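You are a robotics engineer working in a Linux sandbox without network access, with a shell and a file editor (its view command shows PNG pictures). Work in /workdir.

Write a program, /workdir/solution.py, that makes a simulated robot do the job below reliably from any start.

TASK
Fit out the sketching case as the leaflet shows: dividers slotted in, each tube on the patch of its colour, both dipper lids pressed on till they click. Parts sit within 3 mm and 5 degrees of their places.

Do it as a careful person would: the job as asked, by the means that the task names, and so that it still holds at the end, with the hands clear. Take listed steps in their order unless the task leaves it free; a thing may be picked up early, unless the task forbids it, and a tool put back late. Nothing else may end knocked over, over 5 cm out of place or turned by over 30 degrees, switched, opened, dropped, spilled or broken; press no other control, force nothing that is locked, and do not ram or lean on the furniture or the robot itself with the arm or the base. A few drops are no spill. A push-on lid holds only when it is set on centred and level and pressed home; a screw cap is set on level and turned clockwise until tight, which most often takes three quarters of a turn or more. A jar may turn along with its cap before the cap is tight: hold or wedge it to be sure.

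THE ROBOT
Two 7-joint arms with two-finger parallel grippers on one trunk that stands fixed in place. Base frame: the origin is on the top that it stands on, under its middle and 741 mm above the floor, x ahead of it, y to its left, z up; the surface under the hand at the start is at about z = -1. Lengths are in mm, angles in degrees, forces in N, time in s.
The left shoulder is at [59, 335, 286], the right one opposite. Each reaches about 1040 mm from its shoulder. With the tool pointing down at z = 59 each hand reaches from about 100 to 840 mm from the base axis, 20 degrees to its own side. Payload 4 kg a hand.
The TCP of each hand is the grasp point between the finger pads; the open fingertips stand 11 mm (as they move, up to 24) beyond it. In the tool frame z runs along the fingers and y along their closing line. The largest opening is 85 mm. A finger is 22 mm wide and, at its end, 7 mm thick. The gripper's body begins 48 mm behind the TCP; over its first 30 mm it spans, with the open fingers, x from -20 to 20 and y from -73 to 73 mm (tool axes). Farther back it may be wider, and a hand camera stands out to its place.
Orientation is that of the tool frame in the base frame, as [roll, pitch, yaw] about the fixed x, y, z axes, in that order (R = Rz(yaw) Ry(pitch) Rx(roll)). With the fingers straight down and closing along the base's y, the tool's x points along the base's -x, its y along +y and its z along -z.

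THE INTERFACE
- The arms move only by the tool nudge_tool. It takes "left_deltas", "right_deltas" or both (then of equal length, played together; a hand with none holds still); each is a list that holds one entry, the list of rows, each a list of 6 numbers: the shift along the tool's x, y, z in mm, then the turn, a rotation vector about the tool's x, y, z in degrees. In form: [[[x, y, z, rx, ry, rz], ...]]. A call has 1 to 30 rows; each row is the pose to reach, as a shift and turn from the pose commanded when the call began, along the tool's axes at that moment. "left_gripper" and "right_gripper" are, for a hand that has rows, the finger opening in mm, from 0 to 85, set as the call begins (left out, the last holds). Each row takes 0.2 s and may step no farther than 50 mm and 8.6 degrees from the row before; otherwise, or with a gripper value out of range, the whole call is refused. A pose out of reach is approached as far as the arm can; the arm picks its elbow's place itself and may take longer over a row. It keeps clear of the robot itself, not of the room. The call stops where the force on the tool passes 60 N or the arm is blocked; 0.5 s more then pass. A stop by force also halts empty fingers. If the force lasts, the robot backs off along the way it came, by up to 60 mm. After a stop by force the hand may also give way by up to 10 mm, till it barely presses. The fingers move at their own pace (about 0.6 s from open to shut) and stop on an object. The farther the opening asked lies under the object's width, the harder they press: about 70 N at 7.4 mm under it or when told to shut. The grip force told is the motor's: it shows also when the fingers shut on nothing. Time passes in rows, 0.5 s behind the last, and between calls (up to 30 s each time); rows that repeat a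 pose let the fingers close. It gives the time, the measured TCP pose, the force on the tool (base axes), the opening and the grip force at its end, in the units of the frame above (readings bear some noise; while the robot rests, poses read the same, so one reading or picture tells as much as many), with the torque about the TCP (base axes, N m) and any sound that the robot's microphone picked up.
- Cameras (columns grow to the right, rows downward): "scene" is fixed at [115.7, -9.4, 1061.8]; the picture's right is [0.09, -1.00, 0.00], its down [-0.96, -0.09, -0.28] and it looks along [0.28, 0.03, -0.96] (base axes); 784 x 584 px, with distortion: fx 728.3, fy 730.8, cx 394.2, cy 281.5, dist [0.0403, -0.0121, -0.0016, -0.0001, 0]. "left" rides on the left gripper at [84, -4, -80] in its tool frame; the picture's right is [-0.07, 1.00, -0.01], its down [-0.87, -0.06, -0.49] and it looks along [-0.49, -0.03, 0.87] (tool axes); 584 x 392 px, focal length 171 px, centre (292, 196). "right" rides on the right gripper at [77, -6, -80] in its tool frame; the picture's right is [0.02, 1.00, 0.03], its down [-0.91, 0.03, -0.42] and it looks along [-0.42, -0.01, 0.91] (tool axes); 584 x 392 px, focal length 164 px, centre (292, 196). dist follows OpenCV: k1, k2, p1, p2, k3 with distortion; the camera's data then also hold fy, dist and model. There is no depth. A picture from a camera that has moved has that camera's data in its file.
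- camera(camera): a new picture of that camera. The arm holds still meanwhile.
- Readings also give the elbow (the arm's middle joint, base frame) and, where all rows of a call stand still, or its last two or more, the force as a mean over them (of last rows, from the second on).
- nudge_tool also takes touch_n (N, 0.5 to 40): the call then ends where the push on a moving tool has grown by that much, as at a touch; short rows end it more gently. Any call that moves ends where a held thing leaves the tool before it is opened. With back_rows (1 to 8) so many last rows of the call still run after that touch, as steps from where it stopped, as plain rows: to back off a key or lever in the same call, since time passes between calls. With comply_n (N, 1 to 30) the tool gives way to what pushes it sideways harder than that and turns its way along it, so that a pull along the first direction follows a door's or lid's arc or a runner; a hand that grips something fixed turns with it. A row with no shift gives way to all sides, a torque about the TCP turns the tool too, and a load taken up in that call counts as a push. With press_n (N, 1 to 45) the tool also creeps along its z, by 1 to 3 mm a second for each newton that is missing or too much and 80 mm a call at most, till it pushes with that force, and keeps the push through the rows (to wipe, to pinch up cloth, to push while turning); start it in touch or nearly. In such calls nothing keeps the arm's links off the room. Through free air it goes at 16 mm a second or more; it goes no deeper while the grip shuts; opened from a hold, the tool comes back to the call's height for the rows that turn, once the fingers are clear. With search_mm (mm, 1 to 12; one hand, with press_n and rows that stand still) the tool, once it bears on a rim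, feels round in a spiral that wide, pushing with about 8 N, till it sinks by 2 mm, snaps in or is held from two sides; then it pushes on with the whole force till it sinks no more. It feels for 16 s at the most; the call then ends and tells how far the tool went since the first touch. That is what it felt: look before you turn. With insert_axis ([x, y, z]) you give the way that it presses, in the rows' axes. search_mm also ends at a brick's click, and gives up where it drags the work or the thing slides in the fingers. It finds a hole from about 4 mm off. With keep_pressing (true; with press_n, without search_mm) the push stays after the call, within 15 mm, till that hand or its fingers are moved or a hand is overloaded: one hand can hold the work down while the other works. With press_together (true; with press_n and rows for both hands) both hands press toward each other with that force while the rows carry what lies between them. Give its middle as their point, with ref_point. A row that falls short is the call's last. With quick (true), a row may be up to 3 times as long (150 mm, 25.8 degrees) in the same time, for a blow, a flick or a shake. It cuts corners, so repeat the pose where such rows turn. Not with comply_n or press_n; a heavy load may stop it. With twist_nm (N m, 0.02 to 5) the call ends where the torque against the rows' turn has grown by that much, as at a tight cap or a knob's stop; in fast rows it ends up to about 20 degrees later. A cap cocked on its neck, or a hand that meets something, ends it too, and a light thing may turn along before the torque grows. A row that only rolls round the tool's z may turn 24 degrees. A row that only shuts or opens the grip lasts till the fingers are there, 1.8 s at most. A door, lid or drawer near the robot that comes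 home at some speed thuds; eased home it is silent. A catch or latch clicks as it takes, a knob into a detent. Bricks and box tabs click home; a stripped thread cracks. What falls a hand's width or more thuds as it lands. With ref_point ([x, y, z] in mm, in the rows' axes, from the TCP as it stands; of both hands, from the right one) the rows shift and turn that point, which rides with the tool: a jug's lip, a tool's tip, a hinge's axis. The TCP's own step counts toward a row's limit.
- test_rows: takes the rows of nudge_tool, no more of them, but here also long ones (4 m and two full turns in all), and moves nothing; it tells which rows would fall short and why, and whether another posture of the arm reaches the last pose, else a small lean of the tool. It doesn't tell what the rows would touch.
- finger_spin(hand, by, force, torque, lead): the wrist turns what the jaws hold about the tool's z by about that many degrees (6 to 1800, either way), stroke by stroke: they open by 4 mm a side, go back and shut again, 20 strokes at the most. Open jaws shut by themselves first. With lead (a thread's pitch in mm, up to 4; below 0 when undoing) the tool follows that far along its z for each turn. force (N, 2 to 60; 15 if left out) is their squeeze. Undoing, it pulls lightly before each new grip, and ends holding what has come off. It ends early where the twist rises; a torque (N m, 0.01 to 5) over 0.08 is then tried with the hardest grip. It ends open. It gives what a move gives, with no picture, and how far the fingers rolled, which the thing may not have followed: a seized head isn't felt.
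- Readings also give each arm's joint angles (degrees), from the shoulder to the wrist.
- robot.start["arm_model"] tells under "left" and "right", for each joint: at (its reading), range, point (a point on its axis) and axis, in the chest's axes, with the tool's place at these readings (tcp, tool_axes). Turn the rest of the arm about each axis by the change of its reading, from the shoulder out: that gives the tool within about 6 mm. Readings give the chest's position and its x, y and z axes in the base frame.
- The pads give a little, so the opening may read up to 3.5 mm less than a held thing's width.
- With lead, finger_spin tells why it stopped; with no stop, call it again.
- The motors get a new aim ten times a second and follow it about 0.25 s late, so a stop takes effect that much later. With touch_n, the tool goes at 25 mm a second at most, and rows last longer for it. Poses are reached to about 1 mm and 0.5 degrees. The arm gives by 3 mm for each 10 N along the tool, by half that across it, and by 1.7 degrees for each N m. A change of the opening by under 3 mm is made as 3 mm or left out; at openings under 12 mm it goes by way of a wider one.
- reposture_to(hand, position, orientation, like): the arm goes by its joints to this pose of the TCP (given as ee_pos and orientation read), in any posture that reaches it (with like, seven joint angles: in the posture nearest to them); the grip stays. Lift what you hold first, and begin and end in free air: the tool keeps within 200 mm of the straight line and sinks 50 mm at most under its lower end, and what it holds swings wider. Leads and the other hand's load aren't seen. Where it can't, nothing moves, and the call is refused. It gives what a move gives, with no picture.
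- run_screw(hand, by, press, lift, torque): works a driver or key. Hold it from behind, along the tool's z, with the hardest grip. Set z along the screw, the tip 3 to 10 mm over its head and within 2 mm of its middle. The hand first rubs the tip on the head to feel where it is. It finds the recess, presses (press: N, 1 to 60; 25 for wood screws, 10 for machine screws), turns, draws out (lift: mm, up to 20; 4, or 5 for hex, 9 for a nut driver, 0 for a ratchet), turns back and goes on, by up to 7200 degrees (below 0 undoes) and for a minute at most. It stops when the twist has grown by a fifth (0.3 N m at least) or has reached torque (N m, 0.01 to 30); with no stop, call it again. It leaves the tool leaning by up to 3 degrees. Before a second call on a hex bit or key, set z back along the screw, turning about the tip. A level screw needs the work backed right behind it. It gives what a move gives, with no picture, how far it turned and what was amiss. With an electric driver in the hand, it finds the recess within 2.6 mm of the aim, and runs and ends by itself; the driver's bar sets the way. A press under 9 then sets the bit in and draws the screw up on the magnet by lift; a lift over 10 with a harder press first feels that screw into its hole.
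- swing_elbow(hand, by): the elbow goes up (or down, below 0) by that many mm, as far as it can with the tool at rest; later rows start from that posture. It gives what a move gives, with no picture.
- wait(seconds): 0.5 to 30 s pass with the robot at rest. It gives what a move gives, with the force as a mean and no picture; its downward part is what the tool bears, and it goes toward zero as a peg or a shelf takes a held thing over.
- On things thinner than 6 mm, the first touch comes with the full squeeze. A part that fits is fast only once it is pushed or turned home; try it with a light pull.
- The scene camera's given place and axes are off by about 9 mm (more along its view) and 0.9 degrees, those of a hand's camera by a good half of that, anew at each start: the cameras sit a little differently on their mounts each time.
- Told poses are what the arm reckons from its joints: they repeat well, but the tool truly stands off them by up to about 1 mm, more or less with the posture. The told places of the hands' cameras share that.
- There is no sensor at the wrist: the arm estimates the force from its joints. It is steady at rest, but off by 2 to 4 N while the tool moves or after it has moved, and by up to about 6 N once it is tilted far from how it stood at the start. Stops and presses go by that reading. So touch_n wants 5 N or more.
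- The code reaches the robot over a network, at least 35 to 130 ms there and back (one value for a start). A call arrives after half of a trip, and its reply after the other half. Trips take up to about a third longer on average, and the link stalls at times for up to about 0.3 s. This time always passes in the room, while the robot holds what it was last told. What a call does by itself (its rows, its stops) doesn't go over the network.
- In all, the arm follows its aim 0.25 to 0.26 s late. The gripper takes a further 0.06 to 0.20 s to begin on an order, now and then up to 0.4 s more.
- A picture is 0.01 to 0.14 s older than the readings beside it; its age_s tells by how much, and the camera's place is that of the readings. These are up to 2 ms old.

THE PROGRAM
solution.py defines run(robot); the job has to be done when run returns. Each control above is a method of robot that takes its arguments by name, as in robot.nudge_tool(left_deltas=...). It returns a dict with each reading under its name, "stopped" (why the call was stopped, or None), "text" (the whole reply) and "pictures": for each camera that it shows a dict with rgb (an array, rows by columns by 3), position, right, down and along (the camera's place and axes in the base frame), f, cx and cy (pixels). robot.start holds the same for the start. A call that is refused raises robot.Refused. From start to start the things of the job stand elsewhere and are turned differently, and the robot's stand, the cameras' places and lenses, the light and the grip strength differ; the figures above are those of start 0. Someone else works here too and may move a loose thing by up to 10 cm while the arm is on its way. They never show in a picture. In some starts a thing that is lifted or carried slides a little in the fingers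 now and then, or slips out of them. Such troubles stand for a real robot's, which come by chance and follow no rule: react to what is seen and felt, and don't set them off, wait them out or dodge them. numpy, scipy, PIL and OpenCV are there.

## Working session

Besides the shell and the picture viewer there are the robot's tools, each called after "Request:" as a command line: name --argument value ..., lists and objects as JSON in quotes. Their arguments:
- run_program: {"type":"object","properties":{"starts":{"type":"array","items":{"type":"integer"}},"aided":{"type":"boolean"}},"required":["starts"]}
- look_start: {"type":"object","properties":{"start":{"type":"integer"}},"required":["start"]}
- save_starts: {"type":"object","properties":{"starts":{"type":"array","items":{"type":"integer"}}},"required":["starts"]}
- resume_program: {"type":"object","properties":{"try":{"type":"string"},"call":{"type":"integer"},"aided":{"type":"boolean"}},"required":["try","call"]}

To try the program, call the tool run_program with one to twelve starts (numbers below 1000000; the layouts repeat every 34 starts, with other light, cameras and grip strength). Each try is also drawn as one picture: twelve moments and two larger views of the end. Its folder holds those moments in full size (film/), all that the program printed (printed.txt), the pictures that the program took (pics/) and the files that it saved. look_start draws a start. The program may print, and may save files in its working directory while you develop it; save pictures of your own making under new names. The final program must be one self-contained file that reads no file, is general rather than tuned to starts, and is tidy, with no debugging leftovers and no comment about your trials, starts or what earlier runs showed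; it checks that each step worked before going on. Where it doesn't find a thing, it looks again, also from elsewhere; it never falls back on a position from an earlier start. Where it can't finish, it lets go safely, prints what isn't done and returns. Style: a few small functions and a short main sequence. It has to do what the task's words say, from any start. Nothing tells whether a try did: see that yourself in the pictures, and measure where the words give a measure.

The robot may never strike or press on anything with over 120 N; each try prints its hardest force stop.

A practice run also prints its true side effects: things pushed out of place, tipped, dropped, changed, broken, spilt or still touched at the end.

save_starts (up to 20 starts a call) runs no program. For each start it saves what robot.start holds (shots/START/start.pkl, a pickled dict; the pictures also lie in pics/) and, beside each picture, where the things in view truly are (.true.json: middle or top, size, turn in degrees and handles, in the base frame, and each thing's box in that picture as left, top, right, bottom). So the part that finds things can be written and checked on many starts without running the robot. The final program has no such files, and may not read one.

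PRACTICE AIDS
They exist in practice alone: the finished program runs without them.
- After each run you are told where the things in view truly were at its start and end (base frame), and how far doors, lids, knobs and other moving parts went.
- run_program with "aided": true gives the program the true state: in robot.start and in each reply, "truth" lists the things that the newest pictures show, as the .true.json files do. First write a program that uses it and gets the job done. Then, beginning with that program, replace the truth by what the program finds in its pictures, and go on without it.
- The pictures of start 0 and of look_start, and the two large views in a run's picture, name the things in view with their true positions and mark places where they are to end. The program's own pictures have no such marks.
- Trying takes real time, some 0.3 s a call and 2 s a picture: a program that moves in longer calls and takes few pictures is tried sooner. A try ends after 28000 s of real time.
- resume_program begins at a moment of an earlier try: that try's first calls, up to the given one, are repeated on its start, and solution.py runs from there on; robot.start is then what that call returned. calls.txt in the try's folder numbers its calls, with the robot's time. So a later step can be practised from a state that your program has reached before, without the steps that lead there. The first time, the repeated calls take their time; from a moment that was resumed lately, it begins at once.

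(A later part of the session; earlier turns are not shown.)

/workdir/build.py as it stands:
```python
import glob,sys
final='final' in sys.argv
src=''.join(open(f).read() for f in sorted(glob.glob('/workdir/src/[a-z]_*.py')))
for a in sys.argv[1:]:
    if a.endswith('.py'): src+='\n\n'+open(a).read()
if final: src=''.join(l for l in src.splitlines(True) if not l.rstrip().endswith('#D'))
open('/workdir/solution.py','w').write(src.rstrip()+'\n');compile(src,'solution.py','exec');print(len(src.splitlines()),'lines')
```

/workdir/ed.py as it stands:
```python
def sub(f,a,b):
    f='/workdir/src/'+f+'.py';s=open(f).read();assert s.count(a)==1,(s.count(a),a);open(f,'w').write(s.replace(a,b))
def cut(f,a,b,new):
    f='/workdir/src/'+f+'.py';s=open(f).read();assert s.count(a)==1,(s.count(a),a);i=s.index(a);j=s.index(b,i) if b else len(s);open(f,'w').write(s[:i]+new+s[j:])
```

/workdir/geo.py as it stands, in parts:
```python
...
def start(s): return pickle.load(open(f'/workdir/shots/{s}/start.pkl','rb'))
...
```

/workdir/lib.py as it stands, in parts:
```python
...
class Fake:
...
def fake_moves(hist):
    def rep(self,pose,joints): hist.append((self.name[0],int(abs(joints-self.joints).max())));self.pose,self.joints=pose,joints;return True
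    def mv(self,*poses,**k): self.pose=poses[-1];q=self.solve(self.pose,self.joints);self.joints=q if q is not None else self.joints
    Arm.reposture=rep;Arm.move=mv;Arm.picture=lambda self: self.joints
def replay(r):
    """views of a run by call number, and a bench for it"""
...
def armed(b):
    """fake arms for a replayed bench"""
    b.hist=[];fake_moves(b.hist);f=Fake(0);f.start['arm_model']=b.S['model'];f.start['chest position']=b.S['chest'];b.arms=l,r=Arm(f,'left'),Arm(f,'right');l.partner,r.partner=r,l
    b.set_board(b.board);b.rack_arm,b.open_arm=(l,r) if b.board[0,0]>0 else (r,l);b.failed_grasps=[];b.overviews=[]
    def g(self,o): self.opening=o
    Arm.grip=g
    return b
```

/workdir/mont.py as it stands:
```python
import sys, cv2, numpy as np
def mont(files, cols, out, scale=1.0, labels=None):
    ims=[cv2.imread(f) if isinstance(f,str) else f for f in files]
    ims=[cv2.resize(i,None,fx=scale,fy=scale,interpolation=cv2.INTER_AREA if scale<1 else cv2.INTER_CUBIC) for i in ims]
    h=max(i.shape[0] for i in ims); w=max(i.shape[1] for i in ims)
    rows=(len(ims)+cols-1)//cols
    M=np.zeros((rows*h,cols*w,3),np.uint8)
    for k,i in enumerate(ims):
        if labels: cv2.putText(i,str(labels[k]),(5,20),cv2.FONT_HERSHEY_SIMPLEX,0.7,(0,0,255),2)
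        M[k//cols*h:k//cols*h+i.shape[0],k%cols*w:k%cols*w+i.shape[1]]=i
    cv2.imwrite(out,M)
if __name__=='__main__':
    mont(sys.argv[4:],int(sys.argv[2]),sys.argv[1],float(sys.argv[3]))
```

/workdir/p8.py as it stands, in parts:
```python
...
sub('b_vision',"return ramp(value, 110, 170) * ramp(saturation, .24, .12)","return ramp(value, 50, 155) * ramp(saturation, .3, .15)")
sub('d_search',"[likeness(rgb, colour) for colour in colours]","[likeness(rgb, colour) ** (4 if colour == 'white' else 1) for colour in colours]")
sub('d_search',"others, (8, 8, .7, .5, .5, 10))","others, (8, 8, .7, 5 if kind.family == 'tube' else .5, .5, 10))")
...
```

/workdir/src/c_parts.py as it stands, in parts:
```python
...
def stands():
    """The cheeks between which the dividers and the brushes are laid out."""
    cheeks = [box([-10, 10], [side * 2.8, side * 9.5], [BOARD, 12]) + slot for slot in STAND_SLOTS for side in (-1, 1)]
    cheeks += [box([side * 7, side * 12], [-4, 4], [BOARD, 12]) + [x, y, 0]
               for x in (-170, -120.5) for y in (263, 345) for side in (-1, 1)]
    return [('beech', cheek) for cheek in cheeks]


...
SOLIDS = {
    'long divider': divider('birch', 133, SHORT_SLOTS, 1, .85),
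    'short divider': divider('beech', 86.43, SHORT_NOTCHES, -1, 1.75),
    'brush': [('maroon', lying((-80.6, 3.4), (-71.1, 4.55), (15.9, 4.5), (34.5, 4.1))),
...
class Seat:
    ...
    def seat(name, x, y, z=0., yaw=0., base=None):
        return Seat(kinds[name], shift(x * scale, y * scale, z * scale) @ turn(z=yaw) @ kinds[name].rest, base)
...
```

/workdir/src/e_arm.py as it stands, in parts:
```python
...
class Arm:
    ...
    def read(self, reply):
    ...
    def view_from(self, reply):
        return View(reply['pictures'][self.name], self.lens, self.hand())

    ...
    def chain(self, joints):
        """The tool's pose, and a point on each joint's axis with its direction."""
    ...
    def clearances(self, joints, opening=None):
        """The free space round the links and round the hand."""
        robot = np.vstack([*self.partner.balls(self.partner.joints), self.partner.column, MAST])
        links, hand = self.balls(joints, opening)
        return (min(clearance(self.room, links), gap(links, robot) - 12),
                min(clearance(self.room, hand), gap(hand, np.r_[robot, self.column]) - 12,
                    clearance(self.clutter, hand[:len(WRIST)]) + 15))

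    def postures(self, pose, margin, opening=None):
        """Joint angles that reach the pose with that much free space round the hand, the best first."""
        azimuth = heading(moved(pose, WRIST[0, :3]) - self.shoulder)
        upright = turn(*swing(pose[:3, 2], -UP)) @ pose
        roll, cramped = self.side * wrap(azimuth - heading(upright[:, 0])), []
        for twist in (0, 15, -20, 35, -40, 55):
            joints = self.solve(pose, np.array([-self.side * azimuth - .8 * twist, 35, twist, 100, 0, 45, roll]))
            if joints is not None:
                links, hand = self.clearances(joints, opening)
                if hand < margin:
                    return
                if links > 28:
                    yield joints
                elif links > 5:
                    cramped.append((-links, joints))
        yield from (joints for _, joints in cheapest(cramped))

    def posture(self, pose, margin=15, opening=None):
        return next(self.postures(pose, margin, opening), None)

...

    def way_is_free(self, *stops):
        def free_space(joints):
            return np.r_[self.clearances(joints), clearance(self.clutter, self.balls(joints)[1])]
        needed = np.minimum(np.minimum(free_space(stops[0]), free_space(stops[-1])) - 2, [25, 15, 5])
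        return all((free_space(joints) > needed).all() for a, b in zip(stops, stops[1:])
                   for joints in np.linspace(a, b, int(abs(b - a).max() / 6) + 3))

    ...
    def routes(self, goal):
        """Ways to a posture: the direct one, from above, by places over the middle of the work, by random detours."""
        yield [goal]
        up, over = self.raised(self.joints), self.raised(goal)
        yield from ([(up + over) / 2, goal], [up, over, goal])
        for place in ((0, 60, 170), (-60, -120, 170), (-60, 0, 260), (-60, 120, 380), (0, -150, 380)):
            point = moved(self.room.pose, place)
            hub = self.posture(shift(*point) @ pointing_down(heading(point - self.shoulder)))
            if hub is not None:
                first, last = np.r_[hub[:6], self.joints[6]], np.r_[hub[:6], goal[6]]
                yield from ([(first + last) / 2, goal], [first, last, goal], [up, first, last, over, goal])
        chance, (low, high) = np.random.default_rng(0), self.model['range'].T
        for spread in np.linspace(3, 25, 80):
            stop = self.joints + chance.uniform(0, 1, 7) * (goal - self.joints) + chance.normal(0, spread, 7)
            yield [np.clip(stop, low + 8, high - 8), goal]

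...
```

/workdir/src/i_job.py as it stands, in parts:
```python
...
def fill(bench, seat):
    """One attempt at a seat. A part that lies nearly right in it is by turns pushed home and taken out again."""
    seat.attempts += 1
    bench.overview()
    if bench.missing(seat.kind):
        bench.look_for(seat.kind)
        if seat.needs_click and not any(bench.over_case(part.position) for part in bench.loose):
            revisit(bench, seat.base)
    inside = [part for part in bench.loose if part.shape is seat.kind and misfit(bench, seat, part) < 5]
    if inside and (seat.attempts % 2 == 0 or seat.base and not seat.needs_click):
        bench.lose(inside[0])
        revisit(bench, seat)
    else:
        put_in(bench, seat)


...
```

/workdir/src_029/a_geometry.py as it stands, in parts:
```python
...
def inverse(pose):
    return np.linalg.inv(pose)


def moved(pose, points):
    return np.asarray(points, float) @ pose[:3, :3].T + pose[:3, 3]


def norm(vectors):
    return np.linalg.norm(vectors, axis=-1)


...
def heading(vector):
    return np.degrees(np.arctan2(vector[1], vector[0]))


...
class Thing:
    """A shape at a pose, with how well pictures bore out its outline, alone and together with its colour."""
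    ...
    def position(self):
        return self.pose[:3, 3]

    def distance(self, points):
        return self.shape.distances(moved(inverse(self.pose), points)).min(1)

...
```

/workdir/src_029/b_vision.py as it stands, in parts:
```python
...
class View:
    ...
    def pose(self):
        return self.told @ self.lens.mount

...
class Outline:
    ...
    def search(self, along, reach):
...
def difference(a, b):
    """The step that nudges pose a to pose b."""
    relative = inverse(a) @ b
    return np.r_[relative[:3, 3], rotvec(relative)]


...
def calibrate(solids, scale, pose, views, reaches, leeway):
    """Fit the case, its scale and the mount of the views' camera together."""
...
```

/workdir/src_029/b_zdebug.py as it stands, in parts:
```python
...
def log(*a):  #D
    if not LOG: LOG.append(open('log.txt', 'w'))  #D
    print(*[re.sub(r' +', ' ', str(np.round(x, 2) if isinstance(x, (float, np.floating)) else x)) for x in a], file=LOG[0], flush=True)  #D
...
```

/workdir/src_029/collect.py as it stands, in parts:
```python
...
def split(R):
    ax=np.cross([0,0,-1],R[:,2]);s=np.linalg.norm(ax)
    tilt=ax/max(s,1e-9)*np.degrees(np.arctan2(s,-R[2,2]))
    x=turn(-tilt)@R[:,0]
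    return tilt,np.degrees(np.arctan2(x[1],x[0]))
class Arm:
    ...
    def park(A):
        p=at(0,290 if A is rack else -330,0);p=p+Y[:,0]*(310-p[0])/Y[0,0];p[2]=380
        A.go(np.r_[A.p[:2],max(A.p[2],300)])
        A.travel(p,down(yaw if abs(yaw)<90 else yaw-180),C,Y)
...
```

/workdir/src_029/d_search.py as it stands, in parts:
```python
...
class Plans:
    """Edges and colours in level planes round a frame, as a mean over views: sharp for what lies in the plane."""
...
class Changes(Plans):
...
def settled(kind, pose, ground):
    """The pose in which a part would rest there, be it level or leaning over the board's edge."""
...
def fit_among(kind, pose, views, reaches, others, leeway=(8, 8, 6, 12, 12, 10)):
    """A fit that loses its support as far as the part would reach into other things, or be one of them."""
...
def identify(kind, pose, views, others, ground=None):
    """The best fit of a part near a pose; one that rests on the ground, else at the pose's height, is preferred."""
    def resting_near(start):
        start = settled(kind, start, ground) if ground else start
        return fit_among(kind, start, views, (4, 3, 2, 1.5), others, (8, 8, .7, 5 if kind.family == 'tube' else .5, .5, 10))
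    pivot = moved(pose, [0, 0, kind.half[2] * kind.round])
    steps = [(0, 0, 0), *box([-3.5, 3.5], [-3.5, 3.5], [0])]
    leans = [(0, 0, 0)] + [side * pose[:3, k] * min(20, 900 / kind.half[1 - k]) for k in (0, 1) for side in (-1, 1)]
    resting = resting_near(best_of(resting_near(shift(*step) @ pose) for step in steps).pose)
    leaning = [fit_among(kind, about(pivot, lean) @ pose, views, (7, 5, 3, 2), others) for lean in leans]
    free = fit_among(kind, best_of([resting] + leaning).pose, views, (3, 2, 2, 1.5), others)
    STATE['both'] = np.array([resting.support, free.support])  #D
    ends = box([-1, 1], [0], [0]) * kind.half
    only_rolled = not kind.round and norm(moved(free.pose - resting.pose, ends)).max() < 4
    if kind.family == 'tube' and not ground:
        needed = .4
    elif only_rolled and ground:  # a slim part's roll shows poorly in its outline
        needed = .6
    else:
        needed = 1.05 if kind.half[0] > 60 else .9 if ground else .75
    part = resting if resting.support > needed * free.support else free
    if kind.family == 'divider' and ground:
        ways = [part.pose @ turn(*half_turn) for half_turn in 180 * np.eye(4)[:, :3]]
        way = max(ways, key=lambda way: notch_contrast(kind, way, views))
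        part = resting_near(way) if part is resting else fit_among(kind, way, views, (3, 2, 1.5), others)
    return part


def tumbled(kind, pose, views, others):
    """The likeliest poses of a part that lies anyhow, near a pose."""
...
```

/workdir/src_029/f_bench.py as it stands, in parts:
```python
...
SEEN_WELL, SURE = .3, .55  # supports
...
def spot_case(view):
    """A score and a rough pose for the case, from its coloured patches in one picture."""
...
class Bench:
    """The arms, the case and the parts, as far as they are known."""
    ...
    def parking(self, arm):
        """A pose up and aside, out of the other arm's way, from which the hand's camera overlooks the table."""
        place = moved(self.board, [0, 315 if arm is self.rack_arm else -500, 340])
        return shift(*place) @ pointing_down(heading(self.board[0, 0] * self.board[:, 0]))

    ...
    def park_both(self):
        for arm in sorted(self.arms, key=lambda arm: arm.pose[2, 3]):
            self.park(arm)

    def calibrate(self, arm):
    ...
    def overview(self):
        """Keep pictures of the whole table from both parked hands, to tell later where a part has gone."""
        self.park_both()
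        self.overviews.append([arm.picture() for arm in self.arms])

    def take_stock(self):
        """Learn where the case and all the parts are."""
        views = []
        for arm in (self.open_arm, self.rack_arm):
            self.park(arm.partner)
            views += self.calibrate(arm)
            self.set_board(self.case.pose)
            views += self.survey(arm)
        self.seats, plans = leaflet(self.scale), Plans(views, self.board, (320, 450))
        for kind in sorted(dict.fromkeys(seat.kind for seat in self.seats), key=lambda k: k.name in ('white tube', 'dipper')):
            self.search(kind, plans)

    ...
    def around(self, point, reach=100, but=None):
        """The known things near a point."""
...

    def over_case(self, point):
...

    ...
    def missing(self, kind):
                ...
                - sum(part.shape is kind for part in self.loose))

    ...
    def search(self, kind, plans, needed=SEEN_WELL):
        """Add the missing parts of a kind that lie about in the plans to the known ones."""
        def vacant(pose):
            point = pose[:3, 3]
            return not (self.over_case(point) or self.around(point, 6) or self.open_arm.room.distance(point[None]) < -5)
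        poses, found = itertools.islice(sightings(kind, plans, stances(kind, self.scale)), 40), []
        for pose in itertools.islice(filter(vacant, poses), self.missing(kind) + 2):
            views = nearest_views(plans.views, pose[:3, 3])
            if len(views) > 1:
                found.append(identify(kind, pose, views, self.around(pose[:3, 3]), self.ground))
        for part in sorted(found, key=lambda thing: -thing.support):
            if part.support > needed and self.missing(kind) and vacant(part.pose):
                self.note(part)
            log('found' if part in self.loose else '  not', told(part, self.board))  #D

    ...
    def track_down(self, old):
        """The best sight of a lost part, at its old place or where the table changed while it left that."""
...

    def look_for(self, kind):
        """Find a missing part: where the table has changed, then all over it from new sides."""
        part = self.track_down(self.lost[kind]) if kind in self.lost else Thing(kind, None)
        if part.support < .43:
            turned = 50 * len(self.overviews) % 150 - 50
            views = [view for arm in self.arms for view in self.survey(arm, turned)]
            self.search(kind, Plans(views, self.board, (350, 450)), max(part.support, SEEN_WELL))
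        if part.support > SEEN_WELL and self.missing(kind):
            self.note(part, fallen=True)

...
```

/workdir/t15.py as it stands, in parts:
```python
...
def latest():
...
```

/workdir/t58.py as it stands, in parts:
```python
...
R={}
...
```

View /workdir/v/s.png

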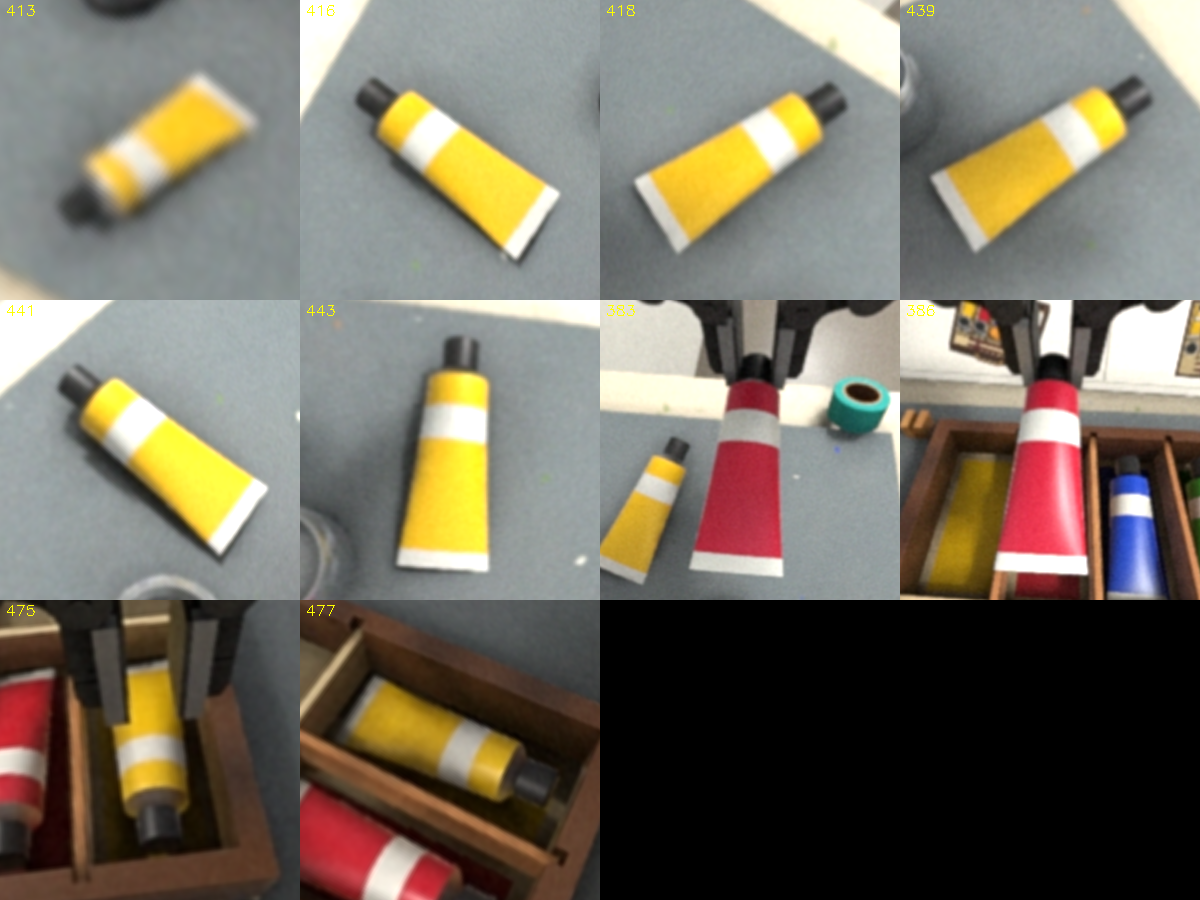

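```bash
cd /workdir && cat > e2.py <<'E'
from ed import *
sub('f_bench', """        for arm in sorted(self.arms, key=lambda arm: arm.pose[2, 3]):
            self.park(arm)
""", """        lower, upper = sorted(self.arms, key=lambda arm: arm.pose[2, 3])
        with contextlib.suppress(Trouble):  # the other arm may have to make way first
            self.park(lower)
        self.park(upper)
        self.park(lower)
""")
sub('f_bench', """            self.park(arm.partner)
            views += self.calibrate(arm)
""", """            self.park_both()
            views += self.calibrate(arm)
""")
sub('f_bench', """            point = pose[:3, 3]
            return not (self.over_case(point) or self.around(point, 6) or self.open_arm.room.distance(point[None]) < -5)
""", """            point = pose[:3, 3]
            if kind.family in ('divider', 'brush') and self.stands.distance(point[None]) > 100:
                return False  # they stand upright only there; elsewhere the board's edge may look like one
            return not (self.over_case(point) or self.around(point, 6) or self.open_arm.room.distance(point[None]) < -5)
""")
sub('f_bench', '''    def look_for(self, kind):
        """Find a missing part: where the table has changed, then all over it from new sides."""
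        part = self.track_down(self.lost[kind]) if kind in self.lost else Thing(kind, None)
        if part.support < .43:
''', '''    def look_for(self, kind, thoroughly):
        """Find a missing part: where the table has changed, then all over it from new sides."""
        part = self.track_down(self.lost[kind]) if kind in self.lost else Thing(kind, None)
        if part.support < (SURE if thoroughly else .43):
''')
sub('f_bench', "max(part.support, SEEN_WELL))", "max(part.support * (not thoroughly), SEEN_WELL))")
sub('i_job', "bench.look_for(seat.kind)", "bench.look_for(seat.kind, thoroughly=seat.attempts > 3)")
sub('d_search', """        part = resting_near(way) if part is resting else fit_among(kind, way, views, (3, 2, 1.5), others)
    return part
""", """        part = resting_near(way) if part is resting else fit_among(kind, way, views, (3, 2, 1.5), others)
    if ground and part.position[2] < settled(kind, part.pose, ground)[2, 3] - 10:
        part.support = 0.
    return part
""")
E
python3 e2.py; cat > t64.py <<'E'
from lib import *
import json
from multiprocessing import Pool
def one(n):
    hist=[];fake_moves(hist);f=Fake(n);b=Bench(f);out=[n]
    sc=[round(float(spot_case(a.view_from(f.start))[0]),2) for a in b.arms]
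    j=b.rack_arm.joints.round().astype(int);t=time.time()
    try: b.park_both()
    except Trouble as e: out.append(e)
    r=replay(R[n%34]);d=difference(r.board,b.board)[[0,1,5]]
    if len(out)>1 or j[1]<0 or time.time()-t>1 or norm(d[:2])>30 or abs(d[2])>4 or max(sc)<.3: print(*out,j,hist,'%.0fs'%(time.time()-t),d.round(),sc,flush=True)
from t15 import latest
R=latest()
Pool(2).map(one,[int(a) for a in sys.argv[1:] or sorted(os.listdir('shots'),key=int)],1)
E
python3 t64.py
```

```text
5 the arm has no free way there [-128  -45  -79  101  -44   90 -126] [('r', 116)] 7s [ 2. -2.  0.] [0.55, 0.61]
15 [ -4  20 -19  92   7  70 164] [('r', 112), ('l', 81), ('l', 91)] 1s [ 3.  4. -0.] [0.61, 0.62]
18 [ -96  -18  -80   99  -18   84 -161] [('r', 117), ('l', 69), ('l', 69), ('l', 82)] 1s [ 2. -1. -1.] [0.39, 0.68]
22 [-113  -45  -58   99  -38  105 -128] [('r', 123), ('l', 71), ('l', 71), ('l', 66)] 1s [-3. -2. -2.] [0.39, 0.59]
38 the arm has no free way there [-129  -39  -81  106  -39   83 -124] [('r', 115)] 7s [ 3. -5.  2.] [0.28, 0.43]
72 the arm has no free way there [ -98  -26  -68  112  -24   80 -143] [('r', 116)] 6s [-7. -5.  2.] [0.05, 0.41]
203 [-128  -47  -74   93  -45  100 -129] [('l', 78), ('l', 78), ('l', 66), ('r', 116)] 1s [ 4. -3. -0.] [0.61, 0.58]
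209 [-112  -44  -61   96  -39  105 -133] [('r', 117), ('l', 76), ('l', 76), ('l', 67)] 1s [-2.  6.  0.] [0.53, 0.6]
```

Request:
save_starts --starts '[242,243,276,277,310,311,344,345,222,226,256,260,290,294,220,254,225,227,237,230]'

```text
shots/242: start.pkl, pics/000_scene.true.json, pics/000_right.true.json, pics/000_left.true.json
shots/243: start.pkl, pics/000_scene.true.json, pics/000_right.true.json, pics/000_left.true.json
shots/276: start.pkl, pics/000_scene.true.json, pics/000_right.true.json, pics/000_left.true.json
shots/277: start.pkl, pics/000_scene.true.json, pics/000_right.true.json, pics/000_left.true.json
shots/310: start.pkl, pics/000_scene.true.json, pics/000_right.true.json, pics/000_left.true.json
shots/311: start.pkl, pics/000_scene.true.json, pics/000_right.true.json, pics/000_left.true.json
shots/344: start.pkl, pics/000_scene.true.json, pics/000_right.true.json, pics/000_left.true.json
shots/345: start.pkl, pics/000_scene.true.json, pics/000_right.true.json, pics/000_left.true.json
shots/222: start.pkl, pics/000_scene.true.json, pics/000_right.true.json, pics/000_left.true.json
shots/226: start.pkl, pics/000_scene.true.json, pics/000_right.true.json, pics/000_left.true.json
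shots/256: start.pkl, pics/000_scene.true.json, pics/000_right.true.json, pics/000_left.true.json
shots/260: start.pkl, pics/000_scene.true.json, pics/000_right.true.json, pics/000_left.true.json
shots/290: start.pkl, pics/000_scene.true.json, pics/000_right.true.json, pics/000_left.true.json
shots/294: start.pkl, pics/000_scene.true.json, pics/000_right.true.json, pics/000_left.true.json
shots/220: start.pkl, pics/000_scene.true.json, pics/000_right.true.json, pics/000_left.true.json
shots/254: start.pkl, pics/000_scene.true.json, pics/000_right.true.json, pics/000_left.true.json
shots/225: start.pkl, pics/000_scene.true.json, pics/000_right.true.json, pics/000_left.true.json
shots/227: start.pkl, pics/000_scene.true.json, pics/000_right.true.json, pics/000_left.true.json
shots/237: start.pkl, pics/000_scene.true.json, pics/000_right.true.json, pics/000_left.true.json
shots/230: start.pkl, pics/000_scene.true.json, pics/000_right.true.json, pics/000_left.true.json
```

```bash
cd /workdir && cat > t67.py <<'E'
from lib import *
for n in (5,38,72):
    hist=[];fake_moves(hist);b=Bench(Fake(n));l,r=b.arms;b.park(r)
    goal=l.posture(b.parking(l));j=l.joints;print(n,j,goal.round(),np.round(l.clearances(goal)))
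    for a in (20,40):
        st=[j,np.array([j[2]+a,0,j[2],95,0,85,j[6]]),np.array([goal[2]+a,0,goal[2],95,0,85,goal[6]]),goal]
        print(a,l.way_is_free(*st),[np.round([l.clearances(q) for q in np.linspace(p,s,9)]).astype(int).T.tolist() for p,s in zip(st,st[1:])],moved(inverse(b.board),l.chain(st[1])[0][:3,3]).round())
E
python3 t67.py
```

```text
5 [-127.9  -44.6  -78.7  101.4  -43.5   89.6 -125.9] [25.  3. 34. 96. -2. 82.  3.] [32. 23.]
20 False [[[78, 108, 105, 96, 85, 72, 59, 46, 22], [53, 83, 108, 126, 125, 123, 121, 121, 126]], [[22, 20, 19, 18, 18, 18, 19, 21, 24], [126, 122, 125, 136, 154, 161, 162, 163, 169]], [[24, 25, 27, 29, 30, 31, 31, 32, 32], [169, 152, 134, 116, 98, 79, 61, 42, 23]]] [-71. 172. 358.]
40 False [[[78, 112, 106, 95, 82, 68, 54, 42, 18], [53, 99, 138, 155, 163, 169, 176, 188, 203]], [[18, 17, 16, 17, 17, 19, 21, 23, 26], [203, 195, 196, 197, 203, 216, 232, 247, 258]], [[26, 28, 30, 31, 32, 33, 33, 33, 32], [258, 244, 216, 186, 154, 122, 89, 56, 23]]] [-135.   89.  358.]
38 [-128.8  -39.2  -81.3  106.2  -39.    82.7 -124.3] [ 20.  17.  34.  80. -10.  86.   8.] [34. 23.]
20 False [[[32, 63, 83, 75, 65, 54, 42, 31, 8], [7, 39, 68, 88, 92, 96, 99, 103, 111]], [[8, 6, 4, 3, 3, 4, 5, 7, 9], [111, 108, 112, 125, 144, 146, 148, 149, 157]], [[9, 22, 27, 30, 32, 33, 34, 34, 34], [157, 146, 133, 119, 103, 86, 66, 45, 23]]] [-164.  186.  358.]
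40 False [[[32, 78, 84, 75, 63, 51, 38, 27, 4], [7, 54, 98, 117, 131, 143, 156, 172, 193]], [[4, 3, 2, 2, 3, 4, 6, 9, 12], [193, 194, 196, 197, 204, 219, 234, 245, 254]], [[12, 26, 30, 33, 35, 36, 36, 36, 34], [254, 242, 220, 195, 167, 135, 101, 63, 23]]] [-229.  104.  358.]
72 [ -98.2  -26.   -67.8  111.8  -24.5   79.7 -142.6] [20. 16. 34. 82. -9. 85.  7.] [34. 23.]
20 False [[[69, 72, 64, 56, 48, 40, 33, 26, 7], [45, 59, 74, 89, 97, 100, 105, 111, 120]], [[7, 6, 5, 4, 4, 5, 6, 8, 10], [120, 109, 107, 116, 134, 149, 149, 151, 158]], [[10, 22, 28, 30, 32, 33, 34, 35, 34], [158, 146, 133, 119, 102, 85, 66, 45, 23]]] [-152.  187.  358.]
40 False [[[69, 71, 63, 54, 45, 36, 29, 17, 4], [45, 71, 98, 118, 129, 141, 155, 173, 193]], [[4, 3, 3, 3, 5, 6, 8, 10, 13], [193, 192, 196, 199, 202, 214, 232, 246, 254]], [[13, 26, 31, 33, 35, 36, 36, 36, 34], [254, 242, 220, 194, 165, 134, 99, 62, 23]]] [-216.  104.  358.]
```

```bash
cd /workdir && cat > e3.py <<'E'
from ed import *
sub('e_arm', """    def way_is_free(self, *stops):
""", """    def crossings(self, start):
        \"\"\"The upright posture that an arm has to pass if it is folded back over its shoulder, as a list.\"\"\"
        return [np.array([start[2] / 2 + 25 * self.side, 0, start[2] / 2, 95, 0, 85, start[6] / 2])] * int(start[1] < -14)

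    def way_is_free(self, *stops):
""")
sub('e_arm', """        needed = np.minimum(np.minimum(free_space(stops[0]), free_space(stops[-1])) - 2, [25, 15, 5])
""", """        needed = np.min([free_space(joints) - 2 for joints in (stops[0], *self.crossings(stops[0]), stops[-1])] + [(25, 15, 5)], 0)
""")
sub('e_arm', """        yield [goal]
        up, over""", """        yield [*self.crossings(self.joints), goal]
        up, over""")
E
python3 e3.py; python3 t64.py; cat > t68.py <<'E'
from lib import *
hist=[];fake_moves(hist);b=Bench(Fake(0));l,r=b.arms
for a in b.arms:
  for tw in (0,35,-40):
    for s in (-1,1):
        p=a.chain(np.array([s*.8*tw,35,tw,100,0,45,0.]))[1][5]-a.shoulder;print(a.name,tw,s,round(heading(p)),end=' | ')
  print()
E
python3 t68.py
```

```text
5 [-128  -45  -79  101  -44   90 -126] [('l', 113), ('l', 73), ('r', 116)] 1s [ 2. -2.  0.] [0.55, 0.61]
18 [ -96  -18  -80   99  -18   84 -161] [('r', 117), ('l', 81), ('l', 84)] 1s [ 2. -1. -1.] [0.39, 0.68]
22 [-113  -45  -58   99  -38  105 -128] [('r', 123), ('l', 108), ('l', 68)] 1s [-3. -2. -2.] [0.39, 0.59]
38 [-129  -39  -81  106  -39   83 -124] [('l', 113), ('l', 74), ('r', 115)] 1s [ 3. -5.  2.] [0.28, 0.43]
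72 [ -98  -26  -68  112  -24   80 -143] [('l', 89), ('l', 78), ('r', 116)] 1s [-7. -5.  2.] [0.05, 0.41]
203 [-128  -47  -74   93  -45  100 -129] [('l', 115), ('l', 68), ('r', 116)] 1s [ 4. -3. -0.] [0.61, 0.58]
209 [-112  -44  -61   96  -39  105 -133] [('r', 117), ('l', 105), ('l', 69)] 1s [-2.  6.  0.] [0.53, 0.6]
242 [-102  -28  -72  116  -28   76 -140] [('l', 91), ('l', 75), ('r', 119)] 1s [ 0. -4. -1.] [0.04, 0.41]
254 [ 24  -1   0 119   0  62 156] [('l', 74), ('l', 74), ('r', 114)] 1s [2. 4. 0.] [0.23, 0.63]
260 [-113  -47  -60   99  -40  105 -129] [('r', 116), ('l', 108), ('l', 67)] 1s [-2. -5.  1.] [0.42, 0.47]
276 [-129  -38  -69   97  -35   97 -120] [('r', 124), ('l', 119), ('l', 65)] 1s [-9. -3. -1.] [0.11, 0.59]
290 [-20   8 -42  91   6  83 158] [('r', 119), ('l', 76), ('l', 76)] 1s [ 2.  2. -1.] [0.48, 0.68]
294 [  0   8 -20  94   3  79 160] [('l', 77), ('l', 77), ('r', 119)] 1s [-2. -0. -2.] [0.55, 0.43]
left 0 -1 0 | left 0 1 0 | left 35 -1 51 | left 35 1 -5 | left -40 -1 -58 | left -40 1 6 | 
right 0 -1 0 | right 0 1 0 | right 35 -1 -51 | right 35 1 5 | right -40 -1 58 | right -40 1 -6 | 
```

```bash
cd /workdir && python3 - <<'E'
from ed import *
sub('e_arm', "[-self.side * azimuth - .8 * twist, 35,", "[.8 * twist - self.side * azimuth, 35,")
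E
cat > t69.py <<'E'
from lib import *
from multiprocessing import Pool
def one(r):
    b=armed(replay(r));c=min(b.S['moments']);views=[b.V[n] for n in b.N if n<=c];out=[]
    globals()['log']=lambda *a: out.append(a)
    plans=Plans(views,b.board,(320,450))
    for k in ('long divider','short divider','brush'): b.search(b.K[k],plans)
    print(r,' '.join('%s%s%s'%('' if a=='found' else '(',s[0],s[-3:])+(s[s.index('['):s.index(']')+1] if a!='found' and float(s[-4:])>.22 else '') for a,s in out),flush=True)
Pool(2).map(one,[f.split('/')[1] for f in sorted(glob.glob('runs/%s/state.pkl'%sys.argv[1]))],1)
E
timeout 570 python3 t69.py '030*'; grep -h "^ *not" runs/0{28,29,30}_*/log.txt | awk '$NF>0.3' | cut -c1-100 | head -30; grep -h "^found" runs/0{28,29,30}_*/log.txt | awk '$NF<0.38' | cut -c1-100 | head -30
```

```text
030_start49 
030_start55 
030_start74 
030_start69 
030_start76 
030_start79 
030_start80 
030_start81 
030_start94 
030_start92 
030_start96 
 not long divider [ 28.3 -388.3 6.7] yaw 179.8 tilt [-19.1 0.2] support 0.33
 not brush [-174.4 253.6 9.3] yaw -90.3 tilt [-0.8 0. ] support 0.46
 not brush [-123.6 253.7 9.1] yaw -90.3 tilt [-0.7 20. ] support 0.45
 not dipper [-146.3 369.4 -9.1] yaw -0.1 tilt [-39.7 0.2] support 0.40
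 not long divider [ 61.3 239.4 12.7] yaw 173.8 tilt [ 142.7 -109.4] support 0.41
 not long divider [ 1.5 -380.8 4.2] yaw -0.4 tilt [158.1 -2.4] support 0.39
 not short divider [ 15.3 244.4 12.8] yaw 173.8 tilt [-0.1 0.2] support 0.71
 not short divider [-48.8 251.4 13.2] yaw -6.1 tilt [170.3 57.9] support 0.41
 not brush [-170.7 247.6 8.7] yaw -90.6 tilt [-0.4 20. ] support 0.43
 not brush [-121.1 247.9 8.5] yaw -90.4 tilt [-0.7 20. ] support 0.43
 not long divider [ 67. 286.1 13.3] yaw -0.1 tilt [-178.9 14.6] support 0.35
 not short divider [ 28.6 325.4 13. ] yaw 0.1 tilt [0. 0.1] support 0.62
 not short divider [ 28.8 364.2 13.7] yaw -180.0 tilt [0.4 0.1] support 0.58
 not brush [-120.1 246.3 8.6] yaw -90.4 tilt [-0.6 20. ] support 0.48
 not brush [-169.6 260.9 8.4] yaw -90.8 tilt [0.2 0.1] support 0.32
 not long divider [ 38.8 248.8 13.7] yaw -0.1 tilt [-167. 65.8] support 0.38
 not long divider [ 18.1 -395. -6. ] yaw 0.2 tilt [100.9 0.3] support 0.33
 not short divider [ 28.9 327.3 14.3] yaw 0.1 tilt [1.9 0.1] support 0.65
 not brush [-171.4 247.9 9.8] yaw -90.6 tilt [ -0.8 -20. ] support 0.43
 not brush [-121.7 248. 9.4] yaw -90.5 tilt [ -0.7 -20. ] support 0.42
 not long divider [ 15.5 -362.7 21. ] yaw -0.2 tilt [157.5 0.7] support 0.45
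 not long divider [ -61. -369.6 3.8] yaw 179.7 tilt [-23.3 0. ] support 0.36
 not short divider [ 28.6 318. 11.7] yaw 0.0 tilt [ 2.1 -0.1] support 0.62
 not brush [-116.6 240.6 8.3] yaw -90.4 tilt [ -0.8 -20. ] support 0.44
 not long divider [-46.8 174. 14.5] yaw 0.0 tilt [0.1 0.1] support 0.32
 not sponge [ 41.5 -194. 7.8] yaw 0.0 tilt [-0.1 -0.1] support 0.72
 not brush [-170.4 351.1 9.6] yaw 89.8 tilt [-0.1 20. ] support 0.41
 not brush [-120.8 250.8 9.9] yaw -90.4 tilt [-1. 20.] support 0.35
 not white tube [-259.6 -405.6 -23.2] yaw -6.1 tilt [6. 7.] support 0.45
 not long divider [ 28.5 -390.3 7.4] yaw 0.7 tilt [154.1 11.1] support 0.48
found yellow tube [ 130.3 -323.5 4. ] yaw 80.0 tilt [9.7 2.7] support 0.34
found tape [-128.1 -200.7 7.8] yaw -0.0 tilt [-0.2 0.1] support 0.36
found white tube [-196.9 -309.8 4.1] yaw 170.8 tilt [-4.3 10.1] support 0.37
```

```bash
cd /workdir && sed -i "s/globals()\['log'\]=/import lib;lib.log=/" t69.py && for r in runs/0{28,29,30}_*; do echo -n "${r#runs/} "; grep "^found brush\|^ *not brush" $r/log.txt | head -4 | awk '{printf "%s%s ", ($1=="not"?"(":""), $NF}'; echo -n " | "; done | fold -w 200; echo; timeout 570 python3 t69.py '030*'
```

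```text
028_start101 0.71 0.69 (0.46 (0.45  | 028_start68 0.65 0.62 (0.43 (0.43  | 028_start75 0.73 0.69 (0.48 (0.32  | 028_start84 0.63 0.60 (0.43 (0.42  | 028_start85 0.66 0.64 (0.44 (0.25  | 028_start86 0.
55 0.51 (0.41 (0.35  | 028_start87 0.50 0.49 (0.35 (0.34  | 028_start90 0.58 0.53 (0.43 (0.41  | 028_start93 0.60 0.59 (0.43 (0.39  | 028_start95 0.39 0.39 (0.33 (0.28  | 028_start97 0.56 0.50 (0.41 (
0.16  | 028_start98 0.64 0.64 (0.43 (0.42  | 029_start100 0.53 0.51 (0.38 (0.33  | 029_start70 0.56 0.55 (0.40 (0.40  | 029_start71 0.60 0.57 (0.41 (0.41  | 029_start73 0.63 0.58 (0.43 (0.38  | 029_st
art77 0.46 0.45 (0.29 (0.27  | 029_start78 0.53 0.52 (0.41 (0.35  | 029_start82 0.62 0.61 (0.43 (0.42  | 029_start83 0.59 0.59 (0.41 (0.39  | 029_start88 0.65 0.65 (0.41 (0.22  | 029_start89 0.65 0.62
 (0.46 (0.23  | 029_start91 0.55 0.51 (0.46 (0.38  | 029_start99 0.69 0.68 (0.53 (0.47  | 030_start49 0.53 0.51 (0.34 (0.18  | 030_start55 0.65 0.60 (0.44 (0.26  | 030_start69 0.63 0.61 (0.43 (0.42  |
 030_start72  | 030_start74 0.57 0.49 (0.40 (0.34  | 030_start76 0.55 0.54 (0.41 (0.41  | 030_start79 0.52 0.49 (0.36 (0.32  | 030_start80 0.52 0.43 (0.31 (0.28  | 030_start81 0.67 0.65 (0.46 (0.44  |
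 030_start92 0.61 0.61 (0.45 (0.18  | 030_start94 0.54 0.51 (0.35 (0.31  | 030_start96 0.60 0.58 (0.40 (0.20  | 
030_start49 l.72 l.69 (l.24[-108.4  395.2    9.6] (l.15 s.72 s.65 s.59 s.52 (s.52[ 30.7 380.3  14.8] (s.10 b.53 b.51 (b.34[-125.4  258.8    8.8] (b.18
030_start55 l.80 l.76 (l.29[-212.4  400.8  -12.4] (l.16 s.75 (s.75[ 28.  316.4  12.2] s.73 s.68 s.57 (s.10 b.65 b.60 (b.44[-165.1  240.8    8.4] (b.26[-116.3  251.4    8.2]
030_start74 l.76 l.73 (l.28[-115.9  396.8    3. ] s.68 s.64 s.64 s.50 (s.17 (s.11 b.57 b.49 (b.40[-176.3  257.     9.8] (b.34[-124.8  257.4    9.9]
030_start69 l.80 l.78 (l.40[112.5 167.7  12.6] (l.38[107.  202.9  12.1] s.76 (s.75[ 28.6 242.3  12.7] s.73 s.71 s.61 (s.02 b.63 b.61 (b.43[-166.2  242.2    9. ] (b.42[-117.9  242.3    9.1]
030_start76 l.71 l.70 (l.18 (l.17 s.69 s.65 s.64 s.59 (s.29[ 28.  359.   12.5] (s.10 b.55 b.54 (b.41[-168.7  245.     9.1] (b.41[-120.1  245.     8.9]
030_start79 l.70 l.60 (l.17 (l.15 s.62 s.61 (s.61[ 29.3 288.8  13.9] s.57 s.55 (s.15 b.52 b.49 (b.36[-120.   347.8    7.8] (b.32[-170.5  249.4    8.8]
030_start80 l.69 l.63 (l.13 (l.11 s.66 s.60 s.56 s.46 (s.18 (s.13 b.52 b.43 (b.31[-117.2  242.4    8.2] (b.28[-165.   237.3    9.6]
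030_start81 l.79 l.75 (l.37[-104.1  395.    -0.7] (l.22 s.73 s.70 s.67 s.67 (s.67[ 29.5 371.8  13.5] (s.16 b.67 b.65 (b.46[-172.5  245.3    9.4] (b.44[-122.2  252.1    9.2]
030_start92 l.80 l.79 (l.26[-101.3  398.     3.6] (l.19 s.72 s.68 s.60 s.59 (s.59[ 30.5 381.5  15. ] (s.19 b.61 b.61 (b.45[-125.2  355.1    8.9] (b.18
030_start94 l.65 l.51 (l.28[ -9.3 378.5   9.3] (l.22 s.55 s.46 s.43 s.39 (s.29[ 99.  372.5  12.4] (s.19 b.54 b.51 (b.35[-169.8  249.2   10.1] (b.31[-120.4  251.     9.7]
030_start96 l.79 l.76 (l.38[110.8 169.   13.6] (l.19 s.70 s.69 s.65 s.56 (s.23[ 22.7 383.7  -4.1] (s.08 b.60 b.58 (b.40[-118.2  243.9    9.9] (b.20
```

```bash
cd /workdir && python3 - <<'E'
from ed import *
sub('f_bench', "self.missing(kind) + 2):", "2 * self.missing(kind) + 1):")
E
ls runs/016_start14 runs/016_start14/pics | head -14; ls runs/030_start49/pics | head -8; grep -rl "truly" runs/030_start49 | head; cat t54.py; python3 t54.py '030*'; python3 t58.py '030*' | tail -12
```

```text
runs/016_start14:
calls.txt
film
film.png
log.txt
pics
printed.txt
solution.py
state.pkl

runs/016_start14/pics:
000_left.json
000_left.png
000_right.json
000_left.json
000_left.png
000_right.json
000_right.png
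000_scene.json
000_scene.png
006_right.json
006_right.png
import glob,re,sys,numpy as np
for f in sorted(glob.glob(f'runs/{sys.argv[1]}/log.txt')):
    s=open(f).read()
    if '==== end' not in s: continue
    D={}
    for m in re.finditer(r'trueseat (\w+) tube \[(.*?)\] yaw (\S+)',s): D[m[1]]=np.r_[np.array(m[2].split(),float)[:2]-[1,0],float(m[3])]
    print(f[5:-8].replace('_start','/'),' | '.join('%.1f %.1f %.0f'%tuple(v)+'!'*int(np.hypot(*v[:2])>2.7 or abs(v[2])>4) for v in D.values()))
030/49 0.8 0.2 2 | 1.0 0.8 -0 | 1.2 1.3 -1 | 0.4 -0.2 -1 | 0.6 0.4 2
030/55 0.3 0.8 1 | -0.9 1.1 -1 | -0.2 -1.4 0 | -0.4 -1.0 0 | 2.2 0.5 -1
030/69 -0.3 2.5 -1 | 0.5 1.7 -2 | -0.8 0.2 1 | -0.1 -1.6 1 | 0.4 2.5 -1
030/74 -1.2 -0.5 1 | 0.1 -1.5 0 | -1.9 1.2 1 | -0.6 1.2 -1 | -1.2 0.0 -1
030/76 -0.7 -2.3 1 | 0.1 0.2 -0 | -0.5 -0.1 -1 | -0.8 1.6 1 | 0.6 1.0 -1
030/79 -1.1 -0.9 0 | 0.1 -0.5 1 | -0.7 -1.0 -1 | -1.4 -1.4 2 | -0.1 -0.1 2
030/80 0.3 -0.6 -1 | -0.4 -0.2 0 | -0.1 0.0 1 | -1.0 -1.6 1 | -0.8 -2.4 -1
030/81 1.0 1.4 -1 | -1.5 -0.6 -2 | 0.1 -0.8 0 | 1.7 0.0 -2 | 1.3 0.9 -2
030/92 0.6 0.7 -1 | -0.4 0.0 -1 | 0.7 -2.7 1! | 0.7 0.6 0 | -1.2 -2.1 0
030/96 0.3 -1.0 -2 | 0.9 -2.4 1 | 0.3 -1.8 0 | -0.1 -3.3 0! | -0.9 0.2 0
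long divider 21 true [-0.15 -0.04  0.06] [0.51 0.51 0.43] est-true [-0.03 -0.06  0.27] [0.43 0.39 0.61]
short divider 42 true [ 0.13 -0.3  -0.25] [0.59 0.59 0.47] est-true [0.12 0.17 0.58] [0.67 0.48 0.62]
tube 134 true [ 0.73 -0.3   3.58] [1.14 1.68 0.6 ] est-true [-1.16  0.18 -3.06] [0.51 0.82 0.59]
dipper 22 true [ 0.23 -0.01  0.35] [0.61 1.04 0.7 ] est-true [-0.02  0.23  0.6 ] [0.46 0.71 0.7 ]
sponge 25 true [-0.63  0.07  0.32] [1.31 1.08 0.66] est-true [0.04 0.19 0.33] [0.68 0.64 0.7 ]
brush 51 true [0.01 0.2  0.42] [0.96 0.71 0.52] est-true [-0.07 -0.26  1.04] [0.99 0.61 2.86]
```

```bash
cd /workdir && timeout 575 python3 t15.py | grep ":\|S \|\*\*\|[LR][4-9][0-9]"; python3 build.py
```

```text
029_start71  greR59 t24  21s  133
028_start87  lidL71 t14  37s  114
030_start55  greR66S t6  bluL7 t12  yelR28 t6  spoR34 t31  29s  116
030_start94  lonR61S t25  bluL8 t1  22s  134
029_start100  bluL17 t10  redR90S t10  lidL0 t0  lidL0* t0  24s  127
1952 lines
```

```bash
cd /workdir && cat > t70.py <<'E'
import glob,re,sys,numpy as np
np.set_printoptions(suppress=True,precision=2,linewidth=200)
P=[];F=[]
for f in sorted(glob.glob('runs/029*/log.txt')+glob.glob('runs/03*/log.txt')):
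    s=open(f).read().split('==== review')[0]
    for blk in s.split('===='):
        v=[np.array(m.split(),float) for m in re.findall(r'SEAT \w+ tube \[(.*?)\]',blk)]
        d=[np.array(m.split(),float) for m in re.findall(r'down \w+ tube \[(.*?)\]',blk)]
        P+=[np.r_[a,b] for a,b in zip(v,v[1:])]
        if d and v: F.append(np.r_[d[-1],v[0],len(v)])
P=np.array(P);F=np.array(F);print(len(P),len(F),np.bincount(F[:,-1].astype(int)))
for p in P[np.argsort(P[:,1])]: print('%5.1f %5.1f r%3.0f y%3.0f -> %5.1f %5.1f r%3.0f y%3.0f'%tuple(p[[0,1,3,5,6,7,9,11]]),end=' | ' if (i:=globals().get('i',0)+1)%3 else '\n')
print()
for s in (-1,1):
    G=F[(np.sign(F[:,9])==s)&(abs(F[:,7])<6)];print(s,len(G),G.mean(0),G.std(0),sep='\n')
E
python3 t70.py
```

```text
74 109 [ 0 61 28 16  2  2]
 -3.8  -5.5 r  1 y -6 ->  -1.2  -3.7 r -2 y  0 |  -1.2  -5.3 r  2 y -3 ->  -0.2   6.4 r -3 y  5 |   0.4  -4.2 r  6 y -2 ->  -0.9   1.6 r  4 y  5
  1.2  -4.1 r  2 y -5 ->  -0.4   2.4 r  4 y  3 |  -0.8  -4.1 r  5 y -0 ->  -0.3   2.2 r  5 y  0 |  -1.2  -3.7 r -2 y  0 ->  -0.5   0.6 r -2 y  2
 -1.7  -3.4 r  2 y  4 ->   0.1   0.0 r -1 y -1 |  -0.3  -3.0 r  3 y -3 ->   0.3   0.0 r  5 y  1 |  -0.1  -2.8 r  4 y  1 ->  -0.3   1.1 r  5 y  0
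 -3.2  -2.8 r  1 y -4 ->  -1.7  -3.4 r  2 y  4 |  -0.6  -2.7 r  6 y -3 ->   0.7  -0.6 r  8 y -2 |  -0.3  -2.7 r  6 y -1 ->   0.5   0.3 r  6 y -1
 -0.3  -2.6 r  2 y -1 ->   0.0   1.0 r  2 y  1 |  -2.1  -2.5 r  4 y -3 ->  -0.8  -0.6 r  4 y -0 |  -0.0  -2.4 r  3 y -2 ->   0.4   2.2 r -4 y -1
 -1.4  -2.4 r  3 y -2 ->  -0.8   0.8 r  6 y -1 |  -0.9  -2.2 r -5 y  1 ->  -0.8  -4.1 r  5 y -0 |  -1.7  -2.1 r -4 y -1 ->  -1.2  -0.5 r -7 y  0
 -0.3  -2.0 r  5 y -3 ->  -1.2   1.3 r  6 y  1 |  -0.6  -2.0 r  3 y  0 ->  -0.2  -0.5 r -1 y -1 |  -0.4  -2.0 r  3 y -1 ->  -0.8  -0.2 r  4 y -2
 -0.2  -1.9 r -1 y -0 ->  -0.7   1.8 r -3 y  0 |  -0.9  -1.9 r  5 y -1 ->  -0.9  -0.2 r  5 y -1 |   0.4  -1.9 r  6 y -0 ->   0.1   1.5 r  7 y -1
  0.1  -1.8 r -0 y -2 ->  -0.7  -0.6 r  1 y  0 |   0.9  -1.8 r  3 y -4 ->  -1.4   0.7 r  4 y  1 |  -0.5  -1.8 r  4 y -2 ->  -0.6  -0.9 r  3 y  0
 -0.1  -1.7 r  6 y -1 ->  -0.2   1.2 r  3 y  1 |  -0.5  -1.6 r  3 y -3 ->  -1.1  -1.6 r  4 y -1 |  -1.1  -1.6 r  4 y -1 ->   0.1  -1.3 r  5 y -2
 -1.4  -1.6 r  3 y  0 ->  -1.6  -1.2 r  1 y -1 |  -0.7  -1.6 r -5 y -1 ->  -0.9  -2.2 r -5 y  1 |   0.0  -1.6 r  3 y -2 ->  -0.5  -0.2 r  4 y -0
  1.1  -1.4 r  2 y -0 ->   0.1   0.2 r  4 y -0 |  -1.2  -1.4 r -6 y -0 ->  -1.1  -0.6 r -5 y -1 |  -0.6  -1.2 r  1 y  3 ->  -1.3   2.3 r  1 y  6
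 -1.6  -1.0 r -5 y -1 ->  -0.8   1.8 r -5 y  1 |  -1.4  -0.7 r  3 y -1 ->  -1.4   0.8 r  4 y -0 |  -2.4  -0.5 r -4 y  0 ->   0.0  -0.4 r -5 y  2
 -1.5  -0.2 r -1 y  0 ->  -0.0  -0.5 r -3 y -1 |   0.9   1.2 r -5 y  1 ->  -0.7  -1.6 r -5 y -1 |  -1.2   1.3 r  6 y  1 ->  -1.1   0.9 r  8 y  0
 -3.3   1.4 r -4 y  2 ->  -1.2  -1.4 r -6 y -0 |  -0.6   1.4 r -4 y  4 ->  -0.1   1.1 r -5 y  0 |  -3.0   1.5 r  1 y  1 ->  -0.8   1.6 r  1 y -1
 -1.1   1.6 r -2 y  0 ->  -0.4  -0.4 r -2 y -1 |   0.6   1.6 r -2 y  1 ->  -0.4  -0.6 r -2 y -1 |  -0.8   1.6 r  1 y -1 ->   0.1   2.0 r  2 y -2
 -0.4   1.6 r -2 y  1 ->  -0.1  -2.8 r  4 y  1 |  -0.9   1.6 r  4 y  5 ->   0.3   1.5 r  5 y -2 |   2.0   1.6 r -6 y  1 ->  -1.6   0.5 r -3 y  0
  0.5   1.7 r -2 y  1 ->   0.6   1.6 r -2 y  1 |  -0.7   1.7 r -3 y  1 ->  -0.1  -0.1 r -1 y -0 |   0.5   1.9 r -3 y -0 ->  -0.1  -1.5 r -4 y -0
 -1.8   2.1 r  3 y  2 ->  -1.4  -0.6 r  5 y -1 |  -0.9   2.1 r -6 y -3 ->  -1.7  -2.1 r -4 y -1 |   0.5   2.1 r -7 y  3 ->  -1.6  -1.0 r -5 y -1
  0.4   2.2 r -4 y -1 ->  -0.8  -1.6 r -3 y -2 |  -3.1   2.2 r -0 y  1 ->  -1.4  -1.6 r  3 y  0 |  -2.5   2.2 r  2 y  3 ->  -0.7  -0.4 r  1 y -0
 -1.3   2.3 r  1 y  6 ->  -0.2  -0.2 r -2 y  1 |   0.6   2.3 r -1 y  2 ->  -0.3  -2.6 r  2 y -1 |  -0.4   2.4 r  4 y  3 ->   0.8  -0.3 r  4 y -1
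  2.3   2.5 r -3 y  3 ->  -1.2  -5.3 r  2 y -3 |  -0.4   3.1 r -5 y  2 ->  -0.6  -1.0 r -7 y  0 |   0.3   3.1 r -3 y  4 ->  -1.1  -1.2 r -4 y -0
 -0.3   3.3 r -4 y  1 ->  -1.4  -2.4 r  3 y -2 |   0.1   3.4 r -3 y  1 ->  -0.4  -1.2 r -4 y -0 |  -4.8   3.7 r -4 y  4 ->   0.5  -0.5 r -6 y  2
 -3.2   3.8 r -2 y  4 ->  -0.6  -1.2 r  1 y  3 |   2.3   4.9 r -1 y  5 ->   0.4   0.3 r -2 y -0 |  -3.6   5.0 r -3 y  4 ->  -0.2  -1.9 r -1 y -0
  3.0   5.4 r -8 y  7 ->   0.4  -4.2 r  6 y -2 |  -0.2   6.4 r -3 y  5 ->  -0.6  -2.0 r  3 y  0 | 
-1
60
[-1.07  0.15  8.01 -0.01 -9.63  0.07 -0.26  1.08  0.52 -3.31 -0.07  0.83  1.75]
[0.5  1.07 6.01 0.15 7.45 1.28 1.39 1.54 0.36 1.76 0.18 1.82 1.04]
1
49
[-1.06 -0.19  7.94  0.03 -9.9  -0.14 -0.41 -1.06  0.51  3.69 -0.12 -1.13  1.59]
[0.39 1.01 5.43 0.14 6.6  1.28 1.09 1.39 0.26 1.61 0.17 1.62 0.73]
```

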